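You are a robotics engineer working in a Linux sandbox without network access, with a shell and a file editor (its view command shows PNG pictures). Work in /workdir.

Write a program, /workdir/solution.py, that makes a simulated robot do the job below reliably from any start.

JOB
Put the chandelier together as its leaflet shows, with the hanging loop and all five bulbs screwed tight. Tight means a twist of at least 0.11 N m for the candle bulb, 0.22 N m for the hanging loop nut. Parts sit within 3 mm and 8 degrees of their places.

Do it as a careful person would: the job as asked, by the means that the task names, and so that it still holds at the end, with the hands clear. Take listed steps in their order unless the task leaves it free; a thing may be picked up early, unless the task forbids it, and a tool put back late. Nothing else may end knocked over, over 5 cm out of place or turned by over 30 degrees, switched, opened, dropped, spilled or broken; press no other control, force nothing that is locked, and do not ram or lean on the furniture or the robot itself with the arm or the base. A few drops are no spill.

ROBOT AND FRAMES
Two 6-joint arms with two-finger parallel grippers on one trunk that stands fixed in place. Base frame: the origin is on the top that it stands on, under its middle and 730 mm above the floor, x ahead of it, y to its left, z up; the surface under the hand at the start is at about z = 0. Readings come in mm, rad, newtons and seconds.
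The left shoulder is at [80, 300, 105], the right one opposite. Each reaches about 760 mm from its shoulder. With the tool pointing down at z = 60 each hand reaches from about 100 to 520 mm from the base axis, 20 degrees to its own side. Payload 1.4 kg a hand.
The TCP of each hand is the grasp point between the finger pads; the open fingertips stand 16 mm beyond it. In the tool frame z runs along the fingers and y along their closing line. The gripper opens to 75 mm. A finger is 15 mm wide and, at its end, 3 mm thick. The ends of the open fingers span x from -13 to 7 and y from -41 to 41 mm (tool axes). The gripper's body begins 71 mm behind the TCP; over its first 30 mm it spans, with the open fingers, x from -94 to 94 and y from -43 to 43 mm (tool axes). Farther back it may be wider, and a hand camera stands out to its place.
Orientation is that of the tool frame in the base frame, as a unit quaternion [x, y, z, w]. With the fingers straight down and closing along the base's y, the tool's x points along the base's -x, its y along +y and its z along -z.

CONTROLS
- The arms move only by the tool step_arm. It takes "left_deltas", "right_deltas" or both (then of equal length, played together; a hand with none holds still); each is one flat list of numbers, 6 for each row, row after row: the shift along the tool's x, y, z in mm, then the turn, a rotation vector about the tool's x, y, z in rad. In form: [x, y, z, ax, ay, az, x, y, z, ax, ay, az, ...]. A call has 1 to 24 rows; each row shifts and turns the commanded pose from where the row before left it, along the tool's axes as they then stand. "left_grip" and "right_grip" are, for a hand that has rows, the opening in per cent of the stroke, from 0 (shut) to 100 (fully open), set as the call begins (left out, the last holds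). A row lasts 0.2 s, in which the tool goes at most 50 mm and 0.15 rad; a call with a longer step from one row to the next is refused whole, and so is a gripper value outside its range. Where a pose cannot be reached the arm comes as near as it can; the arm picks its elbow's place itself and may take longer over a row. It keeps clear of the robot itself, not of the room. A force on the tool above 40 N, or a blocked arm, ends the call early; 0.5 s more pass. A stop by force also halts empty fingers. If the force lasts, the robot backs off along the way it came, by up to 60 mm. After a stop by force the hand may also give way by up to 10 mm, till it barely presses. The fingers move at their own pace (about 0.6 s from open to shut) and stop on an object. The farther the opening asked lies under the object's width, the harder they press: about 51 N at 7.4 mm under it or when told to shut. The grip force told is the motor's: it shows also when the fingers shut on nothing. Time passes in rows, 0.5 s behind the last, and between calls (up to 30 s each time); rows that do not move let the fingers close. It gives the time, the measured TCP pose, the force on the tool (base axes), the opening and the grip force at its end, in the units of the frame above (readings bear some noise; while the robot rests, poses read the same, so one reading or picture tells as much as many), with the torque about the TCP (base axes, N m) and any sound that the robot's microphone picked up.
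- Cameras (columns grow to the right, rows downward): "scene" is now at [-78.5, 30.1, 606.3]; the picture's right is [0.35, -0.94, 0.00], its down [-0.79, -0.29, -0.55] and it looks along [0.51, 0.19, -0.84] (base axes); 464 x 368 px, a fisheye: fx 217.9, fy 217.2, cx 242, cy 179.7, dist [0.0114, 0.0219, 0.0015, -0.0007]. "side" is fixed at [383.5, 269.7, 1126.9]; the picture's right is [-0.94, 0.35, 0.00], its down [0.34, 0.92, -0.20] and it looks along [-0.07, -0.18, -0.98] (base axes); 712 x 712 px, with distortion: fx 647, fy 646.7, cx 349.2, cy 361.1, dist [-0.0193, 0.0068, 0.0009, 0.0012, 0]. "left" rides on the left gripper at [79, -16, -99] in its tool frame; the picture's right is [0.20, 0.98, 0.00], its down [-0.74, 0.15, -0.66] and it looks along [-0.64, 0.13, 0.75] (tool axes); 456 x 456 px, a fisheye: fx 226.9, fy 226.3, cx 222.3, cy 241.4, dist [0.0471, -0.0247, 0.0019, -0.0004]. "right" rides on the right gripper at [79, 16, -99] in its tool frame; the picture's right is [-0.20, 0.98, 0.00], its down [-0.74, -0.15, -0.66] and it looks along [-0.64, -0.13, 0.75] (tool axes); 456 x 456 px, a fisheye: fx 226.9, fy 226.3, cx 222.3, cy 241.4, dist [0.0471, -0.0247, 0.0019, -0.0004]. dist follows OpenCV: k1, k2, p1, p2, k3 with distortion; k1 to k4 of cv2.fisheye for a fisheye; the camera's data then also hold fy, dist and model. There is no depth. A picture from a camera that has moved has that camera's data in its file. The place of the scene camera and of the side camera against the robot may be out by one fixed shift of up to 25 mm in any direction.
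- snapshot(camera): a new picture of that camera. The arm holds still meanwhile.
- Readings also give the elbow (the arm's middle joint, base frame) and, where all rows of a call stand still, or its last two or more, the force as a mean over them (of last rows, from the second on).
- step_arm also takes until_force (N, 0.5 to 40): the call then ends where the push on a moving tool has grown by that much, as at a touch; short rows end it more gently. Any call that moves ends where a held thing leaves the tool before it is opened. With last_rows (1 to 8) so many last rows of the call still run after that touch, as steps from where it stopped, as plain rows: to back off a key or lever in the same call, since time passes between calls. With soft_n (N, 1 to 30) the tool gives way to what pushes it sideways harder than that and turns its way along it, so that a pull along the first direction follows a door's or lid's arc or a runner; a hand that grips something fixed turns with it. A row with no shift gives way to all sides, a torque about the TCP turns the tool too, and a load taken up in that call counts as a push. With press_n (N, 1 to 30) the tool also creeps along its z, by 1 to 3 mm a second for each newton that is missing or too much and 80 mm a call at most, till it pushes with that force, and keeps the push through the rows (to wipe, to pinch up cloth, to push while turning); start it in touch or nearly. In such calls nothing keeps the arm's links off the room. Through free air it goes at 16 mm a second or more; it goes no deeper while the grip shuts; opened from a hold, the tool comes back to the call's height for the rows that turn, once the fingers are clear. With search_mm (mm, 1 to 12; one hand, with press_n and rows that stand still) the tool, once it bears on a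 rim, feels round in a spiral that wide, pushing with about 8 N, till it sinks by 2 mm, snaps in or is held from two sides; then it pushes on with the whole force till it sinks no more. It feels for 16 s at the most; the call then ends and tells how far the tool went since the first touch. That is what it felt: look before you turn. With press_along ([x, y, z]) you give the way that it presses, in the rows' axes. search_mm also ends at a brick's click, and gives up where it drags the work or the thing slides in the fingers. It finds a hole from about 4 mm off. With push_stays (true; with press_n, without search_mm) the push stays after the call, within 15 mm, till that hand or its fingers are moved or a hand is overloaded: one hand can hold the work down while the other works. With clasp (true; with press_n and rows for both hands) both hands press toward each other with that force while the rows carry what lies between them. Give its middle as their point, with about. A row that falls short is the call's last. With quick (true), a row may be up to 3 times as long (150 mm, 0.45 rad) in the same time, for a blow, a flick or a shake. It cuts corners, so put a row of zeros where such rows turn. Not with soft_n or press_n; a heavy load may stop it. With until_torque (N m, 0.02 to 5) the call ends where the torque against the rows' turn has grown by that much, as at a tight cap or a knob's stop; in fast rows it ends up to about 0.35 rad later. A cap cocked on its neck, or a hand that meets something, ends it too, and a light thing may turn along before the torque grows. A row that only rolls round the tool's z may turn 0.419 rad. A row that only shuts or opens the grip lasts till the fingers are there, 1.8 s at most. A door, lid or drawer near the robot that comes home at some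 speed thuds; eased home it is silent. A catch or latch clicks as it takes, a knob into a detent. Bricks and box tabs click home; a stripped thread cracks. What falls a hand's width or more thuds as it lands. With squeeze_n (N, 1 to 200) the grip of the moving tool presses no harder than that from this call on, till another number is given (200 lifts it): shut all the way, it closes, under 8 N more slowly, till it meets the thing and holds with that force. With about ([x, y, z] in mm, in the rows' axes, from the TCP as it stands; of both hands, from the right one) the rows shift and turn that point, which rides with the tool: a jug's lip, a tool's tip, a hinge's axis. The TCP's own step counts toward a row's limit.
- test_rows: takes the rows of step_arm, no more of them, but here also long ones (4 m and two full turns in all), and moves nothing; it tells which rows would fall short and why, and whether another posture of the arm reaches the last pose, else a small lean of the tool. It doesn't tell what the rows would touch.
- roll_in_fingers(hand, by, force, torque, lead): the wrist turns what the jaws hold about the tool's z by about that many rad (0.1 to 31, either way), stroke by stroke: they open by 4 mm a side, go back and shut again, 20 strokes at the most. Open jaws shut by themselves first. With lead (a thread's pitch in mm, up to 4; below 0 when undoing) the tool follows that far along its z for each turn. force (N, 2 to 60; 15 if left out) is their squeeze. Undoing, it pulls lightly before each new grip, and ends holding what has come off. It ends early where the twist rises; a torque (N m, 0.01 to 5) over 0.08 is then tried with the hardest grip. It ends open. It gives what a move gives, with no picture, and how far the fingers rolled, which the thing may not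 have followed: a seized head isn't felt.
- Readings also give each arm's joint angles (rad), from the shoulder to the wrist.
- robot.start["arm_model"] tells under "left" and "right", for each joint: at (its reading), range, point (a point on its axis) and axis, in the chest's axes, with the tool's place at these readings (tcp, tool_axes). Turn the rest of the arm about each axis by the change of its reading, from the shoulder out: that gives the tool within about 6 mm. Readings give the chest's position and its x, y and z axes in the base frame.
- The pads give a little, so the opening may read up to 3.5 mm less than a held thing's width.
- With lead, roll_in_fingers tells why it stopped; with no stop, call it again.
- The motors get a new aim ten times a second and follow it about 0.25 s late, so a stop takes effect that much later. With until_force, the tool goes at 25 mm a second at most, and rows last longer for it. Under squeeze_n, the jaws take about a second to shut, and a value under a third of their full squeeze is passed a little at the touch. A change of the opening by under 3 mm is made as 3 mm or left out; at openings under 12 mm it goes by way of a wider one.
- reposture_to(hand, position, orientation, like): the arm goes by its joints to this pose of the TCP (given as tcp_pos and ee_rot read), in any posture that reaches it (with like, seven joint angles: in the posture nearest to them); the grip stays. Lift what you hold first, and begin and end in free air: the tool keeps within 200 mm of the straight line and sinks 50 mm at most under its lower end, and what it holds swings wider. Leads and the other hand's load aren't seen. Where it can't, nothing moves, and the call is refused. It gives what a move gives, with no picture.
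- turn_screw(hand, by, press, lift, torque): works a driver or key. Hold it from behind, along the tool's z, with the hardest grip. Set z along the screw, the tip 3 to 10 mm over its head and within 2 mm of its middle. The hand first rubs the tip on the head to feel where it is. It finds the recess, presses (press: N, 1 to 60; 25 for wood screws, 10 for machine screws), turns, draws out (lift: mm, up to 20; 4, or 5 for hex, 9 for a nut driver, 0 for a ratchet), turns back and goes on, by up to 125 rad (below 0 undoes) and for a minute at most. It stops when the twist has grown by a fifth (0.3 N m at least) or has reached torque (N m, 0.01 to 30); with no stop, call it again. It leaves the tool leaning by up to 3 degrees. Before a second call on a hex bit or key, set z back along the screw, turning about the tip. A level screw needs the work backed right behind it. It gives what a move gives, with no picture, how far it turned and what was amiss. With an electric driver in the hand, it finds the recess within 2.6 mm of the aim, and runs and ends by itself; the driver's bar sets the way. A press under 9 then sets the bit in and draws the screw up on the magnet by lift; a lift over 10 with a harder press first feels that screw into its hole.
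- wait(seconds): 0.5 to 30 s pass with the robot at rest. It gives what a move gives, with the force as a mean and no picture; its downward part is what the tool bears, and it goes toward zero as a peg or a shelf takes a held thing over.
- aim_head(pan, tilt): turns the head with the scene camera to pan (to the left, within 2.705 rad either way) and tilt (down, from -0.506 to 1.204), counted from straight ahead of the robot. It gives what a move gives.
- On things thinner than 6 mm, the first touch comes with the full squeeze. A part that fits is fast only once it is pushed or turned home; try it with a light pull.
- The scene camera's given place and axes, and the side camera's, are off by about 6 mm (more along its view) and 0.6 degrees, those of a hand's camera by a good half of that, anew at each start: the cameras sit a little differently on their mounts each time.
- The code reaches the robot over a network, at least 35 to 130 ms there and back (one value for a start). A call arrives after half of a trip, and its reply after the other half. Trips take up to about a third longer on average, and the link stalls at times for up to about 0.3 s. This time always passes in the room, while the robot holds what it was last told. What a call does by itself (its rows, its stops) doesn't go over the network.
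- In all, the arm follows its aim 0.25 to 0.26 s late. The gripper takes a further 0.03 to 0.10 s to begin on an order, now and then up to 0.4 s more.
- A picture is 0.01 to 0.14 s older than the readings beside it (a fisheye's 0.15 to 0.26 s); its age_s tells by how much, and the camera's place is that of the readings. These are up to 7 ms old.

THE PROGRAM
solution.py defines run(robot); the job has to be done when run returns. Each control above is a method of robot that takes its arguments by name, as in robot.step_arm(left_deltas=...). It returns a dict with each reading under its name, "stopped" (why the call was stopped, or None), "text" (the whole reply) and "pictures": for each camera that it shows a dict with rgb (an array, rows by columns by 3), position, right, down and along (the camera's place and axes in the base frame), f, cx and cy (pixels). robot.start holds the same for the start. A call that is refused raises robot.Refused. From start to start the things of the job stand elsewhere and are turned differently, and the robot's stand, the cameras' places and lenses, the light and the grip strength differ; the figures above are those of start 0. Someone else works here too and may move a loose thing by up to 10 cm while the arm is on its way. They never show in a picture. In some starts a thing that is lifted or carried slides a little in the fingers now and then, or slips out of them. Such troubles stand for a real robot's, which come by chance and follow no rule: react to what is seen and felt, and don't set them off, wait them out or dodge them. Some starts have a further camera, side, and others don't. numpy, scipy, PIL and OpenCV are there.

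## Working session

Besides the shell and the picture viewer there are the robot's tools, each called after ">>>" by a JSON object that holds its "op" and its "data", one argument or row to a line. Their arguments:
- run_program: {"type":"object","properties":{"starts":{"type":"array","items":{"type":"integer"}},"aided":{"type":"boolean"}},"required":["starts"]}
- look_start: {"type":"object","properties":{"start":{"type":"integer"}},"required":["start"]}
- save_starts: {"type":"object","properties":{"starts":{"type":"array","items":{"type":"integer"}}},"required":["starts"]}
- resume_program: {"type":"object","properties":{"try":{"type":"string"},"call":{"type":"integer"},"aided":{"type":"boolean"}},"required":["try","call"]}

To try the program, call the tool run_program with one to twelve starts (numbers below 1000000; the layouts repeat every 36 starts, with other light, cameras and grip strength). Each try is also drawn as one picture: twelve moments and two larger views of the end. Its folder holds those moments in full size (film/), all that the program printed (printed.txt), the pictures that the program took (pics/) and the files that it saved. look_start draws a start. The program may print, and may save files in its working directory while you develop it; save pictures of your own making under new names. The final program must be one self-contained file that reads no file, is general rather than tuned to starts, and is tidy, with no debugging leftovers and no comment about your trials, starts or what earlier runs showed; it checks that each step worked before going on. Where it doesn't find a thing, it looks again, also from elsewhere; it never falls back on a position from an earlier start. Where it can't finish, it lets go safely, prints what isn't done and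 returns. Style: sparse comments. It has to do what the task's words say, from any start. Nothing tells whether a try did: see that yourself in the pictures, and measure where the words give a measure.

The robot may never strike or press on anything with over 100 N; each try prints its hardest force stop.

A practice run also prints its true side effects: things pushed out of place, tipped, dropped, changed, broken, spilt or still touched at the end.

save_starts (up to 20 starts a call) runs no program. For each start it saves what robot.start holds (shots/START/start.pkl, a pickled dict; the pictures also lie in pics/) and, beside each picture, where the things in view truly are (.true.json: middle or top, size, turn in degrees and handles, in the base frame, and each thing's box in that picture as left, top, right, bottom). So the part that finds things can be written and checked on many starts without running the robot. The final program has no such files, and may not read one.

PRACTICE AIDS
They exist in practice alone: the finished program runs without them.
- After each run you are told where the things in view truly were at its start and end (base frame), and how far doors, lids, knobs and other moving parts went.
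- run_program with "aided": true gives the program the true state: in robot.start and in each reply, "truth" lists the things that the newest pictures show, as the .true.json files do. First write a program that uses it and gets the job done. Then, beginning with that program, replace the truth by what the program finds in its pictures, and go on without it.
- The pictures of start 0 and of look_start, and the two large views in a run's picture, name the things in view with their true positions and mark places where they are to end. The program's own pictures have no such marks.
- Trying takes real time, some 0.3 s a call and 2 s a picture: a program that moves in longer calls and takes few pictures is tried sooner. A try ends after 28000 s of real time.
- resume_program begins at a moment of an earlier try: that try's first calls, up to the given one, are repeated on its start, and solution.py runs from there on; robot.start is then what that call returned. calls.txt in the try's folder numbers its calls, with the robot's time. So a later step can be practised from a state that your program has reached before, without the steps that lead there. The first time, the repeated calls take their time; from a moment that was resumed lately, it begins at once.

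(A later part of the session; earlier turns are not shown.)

View /workdir/view/a.png

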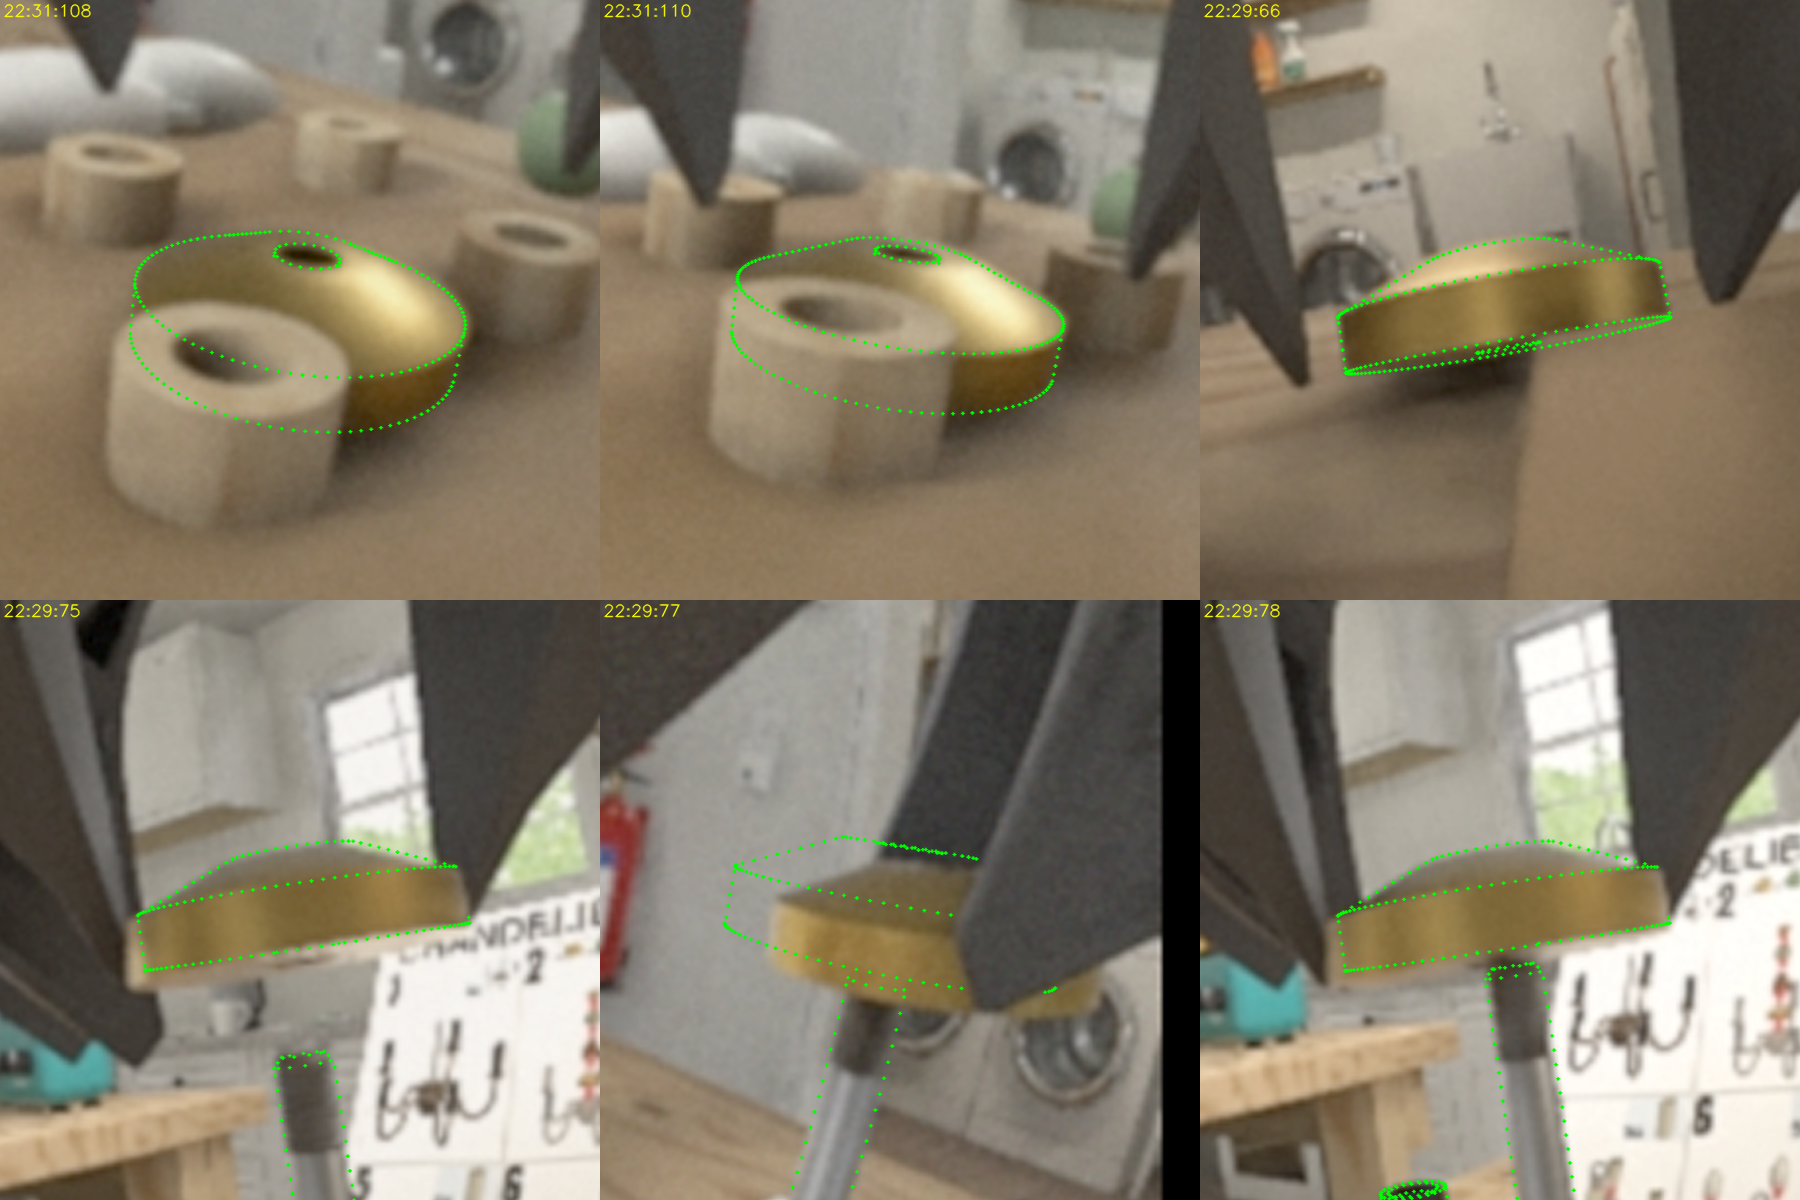

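```bash
cd /workdir; wc -l src/*.py; cat src/a_geometry.py src/b_shapes.py src/c_parts.py
```

```text
   163 src/a_geometry.py
   229 src/b_shapes.py
    95 src/c_parts.py
   215 src/d_vision.py
   222 src/e_model.py
   250 src/f_search.py
   199 src/g_arm.py
   207 src/h_plan.py
   221 src/i_bench.py
   331 src/j_hands.py
    95 src/k_plan.py
   153 src/l_job.py
    13 src/m_run.py
  2393 total
"""Assembles the chandelier with two soft arms, guided by the hand cameras.

Known shapes are fitted to edges in the pictures. This calibrates the arms, finds the
parts, and lines a held part up with its seat. Lengths are mm and angles rad.
"""
import itertools
from collections import Counter, namedtuple
from contextlib import suppress
from functools import cached_property

import cv2
import numpy as np
from scipy.spatial import ConvexHull
from scipy.spatial.transform import Rotation

cv2.setNumThreads(1)

# ---------------------------------------------------------------- geometry

UP = np.array([0.0, 0.0, 1.0])
EYE = np.eye(4)
norm = np.linalg.norm


def unit(v):
    v = np.asarray(v, float)
    return v / (norm(v, axis=-1, keepdims=True) + 1e-12)


def wrap(angle):
    return (angle + np.pi) % (2 * np.pi) - np.pi


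def turn(axis, angle):
    """Rotation about coordinate axis 0, 1 or 2, as a pose; angle may be an array."""
    angle = np.asarray(angle, float)
    T = np.tile(EYE, angle.shape + (1, 1))
    i, j = (axis + 1) % 3, (axis + 2) % 3
    T[..., i, i] = T[..., j, j] = np.cos(angle)
    T[..., j, i] = np.sin(angle)
    T[..., i, j] = -T[..., j, i]
    return T


def shift(x, y=None, z=None):
    p = np.asarray(x, float) if y is None else np.stack(np.broadcast_arrays(x, y, z), -1)
    T = np.tile(EYE, p.shape[:-1] + (1, 1))
    T[..., :3, 3] = p
    return T


def inverse(T):
    out = np.zeros_like(T)
    out[..., :3, :3] = np.swapaxes(T[..., :3, :3], -1, -2)
    out[..., :3, 3] = -np.einsum("...ji,...j->...i", T[..., :3, :3], T[..., :3, 3])
    out[..., 3, 3] = 1
    return out


def apply(T, points):
    return np.asarray(points, float) @ T[:3, :3].T + T[:3, 3]


def twist(x):
    """The pose with shift x[:3] and rotation vector x[3:]."""
    T = shift(x[:3])
    T[:3, :3] = cv2.Rodrigues(np.array(x[3:6], float))[0]
    return T


def untwist(T):
    return np.r_[T[:3, 3], Rotation.from_matrix(T[:3, :3]).as_rotvec()]


def nudged(T, x):
    """T shifted by x[:3] and turned about its own origin by x[3:], both in outer axes."""
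    out = twist(np.r_[0, 0, 0, x[3:6]]) @ T
    out[:3, 3] = T[:3, 3] + x[:3]
    return out


def offset(A, B):
    """The x for which nudged(A, x) is B."""
    return np.r_[B[:3, 3] - A[:3, 3], Rotation.from_matrix(B[:3, :3] @ A[:3, :3].T).as_rotvec()]


def along(point, axis):
    """A pose at point with its z along axis and its x level."""
    z = unit(axis)
    x = np.cross(UP, z)
    x = unit(x) if norm(x) > 1e-6 else np.array([1.0, 0, 0])
    T = shift(point)
    T[:3, :3] = np.stack([x, np.cross(z, x), z], 1)
    return T


def angle_between(a, b):
    return np.arccos(np.clip(np.sum(unit(a) * unit(b), -1), -1, 1))


# ---------------------------------------------------------------- kinematics

SIDES = {"left": 1, "right": -1}
LOW = np.array([-2.5, -1.5, -1.5, -3.05, -1.5, -2.02])
HIGH = np.array([2.5, 2.0, 1.4, -0.07, 1.5, 2.02])
LINKS = [(0, 0, 0), (20, 0, 0), (0, 0, 264), (245, 0, 60), (0, 0, -74), (0, 0, 0)]
AXES = [2, 1, 1, 1, 0, 2]
FLIP = turn(1, np.pi)
FLANGE = shift(-44, 0, -166.25) @ FLIP


def shoulder(side):
    return np.array([60.0, 300.0 * SIDES[side], 105.0])


def link_poses(side, q):
    """The poses of the six links and of the tool; q may hold many postures."""
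    q = np.asarray(q, float)
    T, out = shift(shoulder(side)), []
    for i in range(6):
        T = T @ shift(LINKS[i]) @ turn(AXES[i], q[..., i])
        out.append(T)
    return out + [T @ FLANGE]


def forward(side, q):
    return link_poses(side, q)[-1]


def jacobian(side, q):
    poses = link_poses(side, q)
    axes = np.array([T[:3, a] for T, a in zip(poses, AXES)])
    arms = poses[-1][:3, 3] - np.array([T[:3, 3] for T in poses[:6]])
    return np.vstack([np.cross(axes, arms).T, axes.T])


def solve_joints(side, T, zero=0.0):
    """Joint angles for tool poses T, and how far each posture stays inside its limits."""
    W = T @ inverse(FLANGE)
    w = W[..., :3, 3] - shoulder(side)
    q1 = np.arctan2(w[..., 1], w[..., 0])
    M = turn(2, -q1) @ W
    q5 = np.arcsin(np.clip(-M[..., 1, 2], -1, 1))
    pitch = np.arctan2(M[..., 0, 2], M[..., 2, 2])
    q6 = np.arctan2(M[..., 1, 0], M[..., 1, 1])
    x = np.hypot(w[..., 0], w[..., 1]) - 20 + 74 * np.sin(pitch)
    z = w[..., 2] + 74 * np.cos(pitch)
    fore = np.hypot(245, 60)
    c = (x * x + z * z - 264 ** 2 - fore ** 2) / (2 * 264 * fore)
    bend = np.arccos(np.clip(c, -1, 1))
    q2 = np.arctan2(x, z) - np.arctan2(fore * np.sin(bend), 264 + fore * np.cos(bend))
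    q3 = bend - np.arctan2(245, 60)
    q = np.stack([q1, q2, q3, pitch - q2 - q3, q5, q6], -1)
    room = np.minimum(q - zero - LOW, HIGH - q + zero).min(-1)
    room = np.minimum(room, np.minimum(bend - 0.3, (np.hypot(w[..., 0], w[..., 1]) - 40) / 200))
    return q, room


def tool_pose(point, heading, tilt, roll=0.0):
    """The tool at point, leaning by tilt from straight down so as to point toward heading."""
    return shift(point) @ turn(2, heading) @ turn(1, -np.asarray(tilt)) @ turn(2, roll) @ FLIP


# ---------------------------------------------------------------- shapes
# distance() is the signed distance of points. outline() gives, for an eye, points on the
# shape's edges, their outward directions across the line of sight, whether each is an inner
# crease, and the finish that lies inside it.


class Field:
    """Tabulated distance to a line in a plane, negative inside if the line is closed."""
    CELL, RIM = 0.5, 12

    def __init__(self, line, closed):
        self.low = line.min(0) - self.RIM
        self.size = np.ceil((np.ptp(line, axis=0) + 2 * self.RIM) / self.CELL)
        grid = np.stack(np.meshgrid(*[np.arange(n + 1) for n in self.size], indexing="ij"), -1)
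        grid = grid * self.CELL + self.low
        ends = np.roll(line, -1, 0)
        d = np.full(grid.shape[:2], 1e9)
        inside = np.zeros(d.shape, bool)
        for a, b in zip(line, ends if closed else ends[:-1]):
            if a[0] or b[0] or not closed:
                t = np.clip((grid - a) @ (b - a) / ((b - a) @ (b - a)), 0, 1)
                d = np.minimum(d, norm(grid - a - t[..., None] * (b - a), axis=-1))
            if closed and a[1] != b[1]:
                cross = a[0] + (grid[..., 1] - a[1]) * (b[0] - a[0]) / (b[1] - a[1])
                inside ^= ((a[1] > grid[..., 1]) != (b[1] > grid[..., 1])) & (grid[..., 0] < cross)
        self.table = np.where(inside, -d, d).astype(np.float32)

    def __call__(self, u, v):
        u, v = (u - self.low[0]) / self.CELL, (v - self.low[1]) / self.CELL
        i, j = np.clip(u, 0, self.size[0]), np.clip(v, 0, self.size[1])
        d = self.table[(i + 0.5).astype(int), (j + 0.5).astype(int)]
        return d + self.CELL * np.hypot(u - i, v - j)


def spread(lengths, step):
    """Evenly spaced samples on pieces of these lengths: the piece and the fraction of each."""
    counts = np.maximum(np.round(lengths / step), 1).astype(int)
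    piece = np.repeat(np.arange(len(counts)), counts)
    first = np.cumsum(counts) - counts
    return piece, (np.arange(len(piece)) - first[piece] + 0.5) / counts[piece]


def joined(outlines):
    return tuple(np.concatenate(x) for x in zip(*outlines))


class Lathe:
    """A turned shape. Its profile of (radius, height) runs anticlockwise."""

    def __init__(self, profile, finish):
        self.line = np.array(profile, float)
        self.finish = finish
        self.steps = np.roll(self.line, -1, 0) - self.line
        self.normals = unit(self.steps[:, ::-1] * [1, -1])
        self.centre = UP * (self.line[:, 1].min() + self.line[:, 1].max()) / 2
        self.radius = norm(self.line - self.centre[1:], axis=1).max()

    @cached_property
    def field(self):
        return Field(self.line, True)

    def distance(self, p):
        return self.field(np.hypot(p[..., 0], p[..., 1]), p[..., 2])

    def outline(self, eye, step):
        def spun(rz, phi):
            return np.stack([rz[:, 0] * np.cos(phi), rz[:, 0] * np.sin(phi), rz[:, 1]], 1)

        k, t = spread(norm(self.steps, axis=1), step)
        rz, n = self.line[k] + t[:, None] * self.steps[k], self.normals[k]
        c = (n[:, 0] * rz[:, 0] + n[:, 1] * (rz[:, 1] - eye[2])) / (n[:, 0] * norm(eye[:2]) + 1e-9)
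        ok = (abs(c) < 1) & (rz[:, 0] > 0)
        half = np.arccos(c[ok])
        phi = np.arctan2(eye[1], eye[0]) + np.r_[half, -half]
        flank, flank_n = spun(np.tile(rz[ok], (2, 1)), phi), spun(np.tile(n[ok], (2, 1)), phi)

        k, t = spread(2 * np.pi * self.line[:, 0], step)
        phi = 2 * np.pi * t
        before, after = self.normals[k - 1], self.normals[k]
        rim, n1, n2 = spun(self.line[k], phi), spun(before, phi), spun(after, phi)
        front1, front2 = ((eye - rim) * n1).sum(1) > 0, ((eye - rim) * n2).sum(1) > 0
        convex = before[:, 0] * after[:, 1] > before[:, 1] * after[:, 0]
        crease = front1 & front2 & ((before * after).sum(1) < 0.8)
        ok = ((front1 != front2) & convex | crease) & (self.line[k, 0] > 0)
        rim_n = unit(np.cross(np.stack([-np.sin(phi), np.cos(phi), 0 * phi], 1), eye - rim))
        rim_n *= np.where((rim_n * (n1 + n2)).sum(1) < 0, -1, 1)[:, None]
        points = np.r_[flank, rim[ok]]
        return (points, np.r_[flank_n, rim_n[ok]], np.r_[np.zeros(len(flank), bool), crease[ok]],
                np.full(len(points), self.finish))


def rod(radius, low, high, finish):
    return Lathe([(0, low), (radius, low), (radius, high), (0, high)], finish)


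class Tube:
    """A round bar bent along a line of (x, z)."""

    def __init__(self, line, thick, finish):
        self.line, self.thick, self.finish = np.array(line, float), thick, finish
        self.points = np.insert(self.line, 1, 0, axis=1)
        self.centre = self.points.mean(0)
        self.radius = norm(self.points - self.centre, axis=1).max() + thick

    @cached_property
    def field(self):
        return Field(self.line, False)

    def distance(self, p):
        return np.hypot(self.field(p[..., 0], p[..., 2]), p[..., 1]) - self.thick

    def outline(self, eye, step):
        steps = np.diff(self.points, axis=0)
        k, t = spread(norm(steps, axis=1), step)
        mid = self.points[k] + t[:, None] * steps[k]
        n = np.cross(unit(steps[k]), unit(eye - mid))
        ok = norm(n, axis=1) > 0.4
        mid, n = np.tile(mid[ok], (2, 1)), np.r_[unit(n[ok]), -unit(n[ok])]
        return mid + self.thick * n, n, np.zeros(len(n), bool), np.full(len(n), self.finish)


class Block:
    """The convex hull of some corners."""

    def __init__(self, corners, finish):
        self.corners, self.finish = np.array(corners, float), finish
        hull = ConvexHull(self.corners)
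        self.planes = np.unique(hull.equations.round(6), axis=0)
        self.centre = (self.corners.min(0) + self.corners.max(0)) / 2
        self.radius = norm(self.corners - self.centre, axis=1).max()
        edges = [(*np.delete(hull.simplices[f], i), f, g) for f, row in enumerate(hull.neighbors)
                 for i, g in enumerate(row) if f < g]
        a, b, f, g = np.array(edges).T
        real = (hull.equations[f, :3] * hull.equations[g, :3]).sum(1) < 0.99999
        self.edges = (self.corners[a[real]], self.corners[b[real]],
                      hull.equations[f[real], :3], hull.equations[g[real], :3])

    def distance(self, p):
        return (p @ self.planes[:, :3].T + self.planes[:, 3]).max(-1)

    def outline(self, eye, step):
        k, t = spread(norm(self.edges[1] - self.edges[0], axis=1), step)
        a, b, n1, n2 = (x[k] for x in self.edges)
        p = a + t[:, None] * (b - a)
        front1, front2 = ((eye - p) * n1).sum(1) > 0, ((eye - p) * n2).sum(1) > 0
        crease = front1 & front2 & ((n1 * n2).sum(1) < 0.8)
        ok = (front1 != front2) | crease
        n = unit(np.cross(b - a, eye - p))
        n *= np.where((n * (n1 + n2)).sum(1) < 0, -1, 1)[:, None]
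        return p[ok], n[ok], crease[ok], np.full(ok.sum(), self.finish)


def box(low, high, finish):
    return Block(list(itertools.product(*zip(low, high))), finish)


class Group:
    """Shapes at poses, repeated evenly round the z axis if copies is over 1."""

    def __init__(self, members, copies=1):
        self.members = [(s, T, inverse(T)) for s, T in members]
        self.copies = copies
        self.turns = turn(2, np.arange(copies) * 2 * np.pi / copies)
        centres = np.array([apply(R @ T, s.centre) for R in self.turns for s, T in members])
        radii = np.array([s.radius for _ in self.turns for s, _ in members])[:, None]
        self.centre = ((centres - radii).min(0) + (centres + radii).max(0)) / 2
        self.radius = (norm(centres - self.centre, axis=1) + radii[:, 0]).max()

    def distance(self, p):
        if self.copies > 1:
            r = np.hypot(p[..., 0], p[..., 1])
            phi = wrap(np.arctan2(p[..., 1], p[..., 0]) * self.copies) / self.copies
            p = np.stack([r * np.cos(phi), r * np.sin(phi), p[..., 2]], -1)
        return np.min([s.distance(apply(back, p)) for s, _, back in self.members], 0)

    def outline(self, eye, step):
        out = []
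        for R, (s, T, _) in itertools.product(self.turns, self.members):
            T = R @ T
            p, n, crease, finish = s.outline(apply(inverse(T), eye), step)
            out.append((apply(T, p), n @ T[:3, :3].T, crease, finish))
        return joined(out)


def skin(shape, step=6.0):
    """Points spread over the surface of a turned shape or a group of them."""
    if isinstance(shape, Group):
        return np.vstack([apply(T, skin(s, step)) for s, T, _ in shape.members])
    k, t = spread(norm(shape.steps, axis=1), 1.5 * step)
    rings = shape.line[k] + (t - 0.5 / np.bincount(k)[k])[:, None] * shape.steps[k]
    k, t = spread(2 * np.pi * rings[:, 0], step)
    return np.stack([rings[k, 0] * np.cos(2 * np.pi * t), rings[k, 0] * np.sin(2 * np.pi * t), rings[k, 1]], 1)


class Thing:
    """A shape at a pose, to be given a berth of margin."""

    def __init__(self, shape, pose, kind=None, margin=0.0):
        self.shape, self.pose, self.kind, self.margin = shape, pose, kind, margin

    @property
    def centre(self):
        return apply(self.pose, self.shape.centre)

    @property
    def axis(self):
        return self.pose[:3, 2]

    def distance(self, p):
        return self.shape.distance((p - self.pose[:3, 3]) @ self.pose[:3, :3])

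    def hides(self, points, eye, slack=0.4):
        """Which points lie behind this thing as seen from eye."""
        length = norm(eye - points, axis=1)
        ray = (eye - points) / length[:, None]
        rel = self.centre - points
        mid = (rel * ray).sum(1)
        half = np.sqrt(np.maximum(self.shape.radius ** 2 - (rel * rel).sum(1) + mid ** 2, 0))
        first, last = np.maximum(mid - half, 1.5), np.minimum(mid + half, length - 15)
        near = np.flatnonzero((half > 0) & (last > first))
        out = np.zeros(len(points), bool)
        if len(near):
            t = np.linspace(0, 1, int(min(self.shape.radius / 1.2, 50)) + 4) ** 1.3
            t = first[near, None] + (last - first)[near, None] * t
            p = points[near, None] + t[..., None] * ray[near, None]
            out[near] = (self.distance(p) < np.minimum(t / 40, 1.0) - slack - 0.3).any(1)
        return out


# ---------------------------------------------------------------- the chandelier and its jig

BRONZE, BLACK, STEEL, BRASS, CREAM, GLASS, WALNUT, GREEN, PINE, PLY, GREY, PAPER, SHADE = range(13)
BOARD_TOP = 12.0
ARM_SPAN = 122.0
SOCKET_TOP, COLLAR_TOP, HUB_TOP, STEM_TOP, HOLDER_TOP = 140.0, 80.0, 75.0, 206.0, 16.2

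HUB = Lathe([(0, 10.6), (12.4, 19), (23.9, 35), (30, 48), (30, 68.5), (20.4, 75), (0, 75)], BRONZE)
STEM = Lathe([(0, 75), (4.8, 75), (4.8, 204.5), (3.5, 206), (0, 206)], STEEL)
SOCKET = Lathe([(0, 80), (9.8, 80), (9.8, 140), (7.5, 140), (5.5, 138), (5.5, 128), (0, 128)], BLACK)
COLLAR = Lathe([(0, 69.5), (4.7, 69.5), (14, 76.3), (14, 80), (0, 80)], BRONZE)
BOW = Tube([(29.2, 59.6), (36.8, 61.5), (44.3, 61.5), (51.1, 55.6), (55.3, 44), (59.6, 29.9), (66, 17.1), (73.8, 8.1),
            (83.7, 4.3), (94.6, 4.1), (105.1, 8.2), (113.6, 17.2), (119.4, 30.6), (121.9, 45.7), (122, 70)], 3.9, BRONZE)
FRAME = Group([(HUB, EYE), (STEM, EYE),
               (Group([(SOCKET, shift(ARM_SPAN, 0, 0)), (COLLAR, shift(ARM_SPAN, 0, 0)), (BOW, EYE)], 5), EYE)])

NUT = Lathe([(5.1, 0), (13.1, 0), (13.1, 17.2), (0, 17.2), (0, 16), (5.1, 16)], BRONZE)
RING = Lathe([(15.75 + 2.9 * np.cos(a), 2.9 * np.sin(a)) for a in np.arange(10) * np.pi / 5], BRONZE)
RING_HEIGHT = 35.9
SHAPES = {
    "foot": Lathe([(5.3, 0), (27, 0), (27, 9), (11, 16), (5.3, 16)], BRASS),
    "vase": Lathe([(5.3, 0), (12.4, 0), (19.6, 5.9), (22, 15), (20.2, 25), (16.2, 36), (10.9, 50), (5.3, 50)], WALNUT),
    "ball": Lathe([(5.5, 0)] + [(19.1 * np.cos(a), 17 + 19.6 * np.sin(a)) for a in np.linspace(-1.05, 1.05, 11)]
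                  + [(5.5, 34)], GREEN),
    "neck": Lathe([(5.3, 0), (16, 0), (16, 8.9), (9, 15), (5.3, 15)], BRASS),
    "loop": Group([(NUT, EYE), (RING, shift(0, 0, RING_HEIGHT) @ turn(1, np.pi / 2))]),
    "cup": Lathe([(10.8, 0), (13.7, 0), (26, 4.7), (26, 14), (25, 14), (25, 5.3), (14, 2.7), (10.8, 2.7)], BRASS),
    "sleeve": Lathe([(10.8, 0), (12.5, 0), (12.5, 56), (10.8, 56)], CREAM),
    "bulb": Group([(Lathe([(0, -1), (2, -1), (5.4, 1), (5.4, 11), (0, 11)], STEEL), EYE),
                   (Lathe([(0, 11), (9.1, 11), (11, 15), (14.7, 24), (16.9, 34), (17.5, 44), (16.3, 54), (14.1, 64),
                           (10.1, 74), (5.3, 83), (1.7, 87.2), (0, 87.2)], GLASS), EYE)]),
}

SKINS = {kind: skin(shape) for kind, shape in SHAPES.items()}
COUNTS = {"foot": 1, "vase": 1, "ball": 1, "neck": 1, "loop": 1, "cup": 5, "sleeve": 5, "bulb": 5}
FINISHES = {"foot": [BRASS], "vase": [WALNUT], "ball": [GREEN], "neck": [BRASS], "loop": [BRONZE],
            "cup": [BRASS], "sleeve": [CREAM], "bulb": [GLASS]}

BOARD_SIZE = np.array([169.5, 420.0])
PEGS = [(Lathe([(7.2, 0), (14, 0), (14, 16.2), (7.2, 16.2)], PINE),
         [(120, -215), (120, -295), (120, -375), (45, -255), (45, -335)]),
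        (Lathe([(0, 0), (4, 0), (4, 10), (0, 10)], PINE), [(-40, -215), (-40, -295), (-40, -375), (-120, -255)]),
        (Lathe([(0, 0), (8.6, 0), (8.6, 14), (0, 14)], PINE),
         [(-50.5, 250), (-50.5, 315), (-50.5, 380), (-121, 285), (-121, 350)]),
        (Lathe([(0, 0), (12.8, 0), (12.8, 8), (8, 8), (8, 14), (0, 14)], PINE),
         [(35, 290), (35, 375), (120, 205), (120, 290), (120, 375)])]
BOARD = Group([(box((*-BOARD_SIZE, -BOARD_TOP), (*BOARD_SIZE, 0), PLY), EYE)]
              + [(peg, shift(x, y, 0)) for peg, spots in PEGS for x, y in spots])

# A higher bench with things on it stands beyond the board's left end.
NEIGHBOUR = [box((-150, 538, 0), (700, 900, 145), PINE), box((-150, 630, 0), (700, 900, 380), PINE)]
LEAFLET = Block([(x, y, z) for y in (-210, 210) for x, z in ((0, 0), (0, 5), (150, 265), (158, 262), (200, 0))], PAPER)

# Sections of a finger: z, its span in x, its outer face, and its inner face at both ends of the span.
FINGER_SECTIONS = [(16, -4.7, 6.2, 3.6, 0, 0), (0.7, -18.2, 5.2, 4.1, 0, 0.1), (-47, -58.9, 7.6, 21.4, 2.6, 1.1),
                   (-62, -80, 5.9, 24, 3.9, 2)]
FINGERS = {sign: Group([(Block([(x, sign * y, z) for z, x0, x1, outer, y0, y1 in pair
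                                for x, y in ((x0, y0), (x0, outer), (x1, y1), (x1, outer))], GREY), EYE)
                        for pair in zip(FINGER_SECTIONS, FINGER_SECTIONS[1:])]) for sign in (1, -1)}
PALM = Group([(box((-94, -62, -70), (8, 62, -60), GREY), EYE), (box((-88, -46, -92), (3, 46, -70), GREY), EYE),
              (Lathe([(0, -200), (31, -200), (31, -92), (0, -92)], GREY), shift(-44, 0, 0))])


UPPER_ARM, FOREARM, WRIST = rod(38, -35, 300, GREY), rod(38, -35, 285, GREY), rod(52, -110, 35, GREY)
CAMERA = Group([(rod(18, -130, -95, GREY), shift(86, 0, 0)), (Tube([(-20, -126), (80, -126)], 14, GREY), EYE)])
STAND = Group([(box((-34, -101, 0), (40, 101, 18), GREY), EYE), (rod(42, 0, 140, GREY), EYE)])
MAST = Lathe([(0, 0), (70, 0), (70, 50), (42, 140), (42, 700), (0, 700)], GREY)


def hand_things(tool, opening, margin=0.0):
    fingers = [Thing(FINGERS[sign], tool @ shift(0, sign * opening / 2, 0), margin=margin) for sign in (1, -1)]
    return fingers + [Thing(PALM, tool, margin=margin)]


def camera_place(side):
    return np.array([86.0, -17.0 * SIDES[side], -110.0])


def hand_balls(side, opening):
    """Balls (x, y, z, radius) that cover a hand; those far from the fingertips have room to spare."""
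    finger = [(14, 1.8, [-4, 0, 4.5]), (8, 2.1, [-9, -3, 3.5]), (0, 2.4, [-15.5, -9, -3, 3.5]),
              (-10, 4.2, [-22, -14, -6, 2]), (-21, 6.2, [-30, -20, -10, 0]), (-34, 8.5, [-39, -26, -14, -2]),
              (-48, 11, [-49, -34, -19, -4]), (-62, 13, [-80, -62, -44, -25, -6])]
    balls = [(x, s * (opening / 2 + r), z, r) for s in (1, -1) for z, r, xs in finger for x in xs]
    balls += [(x, y, -76, 18) for x in (-78, -56, -32, -8) for y in (-46, -23, 0, 23, 46)]
    balls += [(-44, 0, z, 36) for z in (-115, -150, -185)]
    balls += [(x, -10 * SIDES[side], -126, 12) for x in (5, 25, 45, 65)] + [(*camera_place(side), 24)]
    return np.array(balls, float)


LINK_BALLS = {1: [(0, 0, z, 45) for z in (130, 200, 264)],
              2: [(245 * t, 0, 60 * t, 45) for t in (0.25, 0.5, 0.75, 1)],
              3: [(40, 0, -35, 38), (40, 0, -74, 38), (0, 0, -50, 40)]}
```

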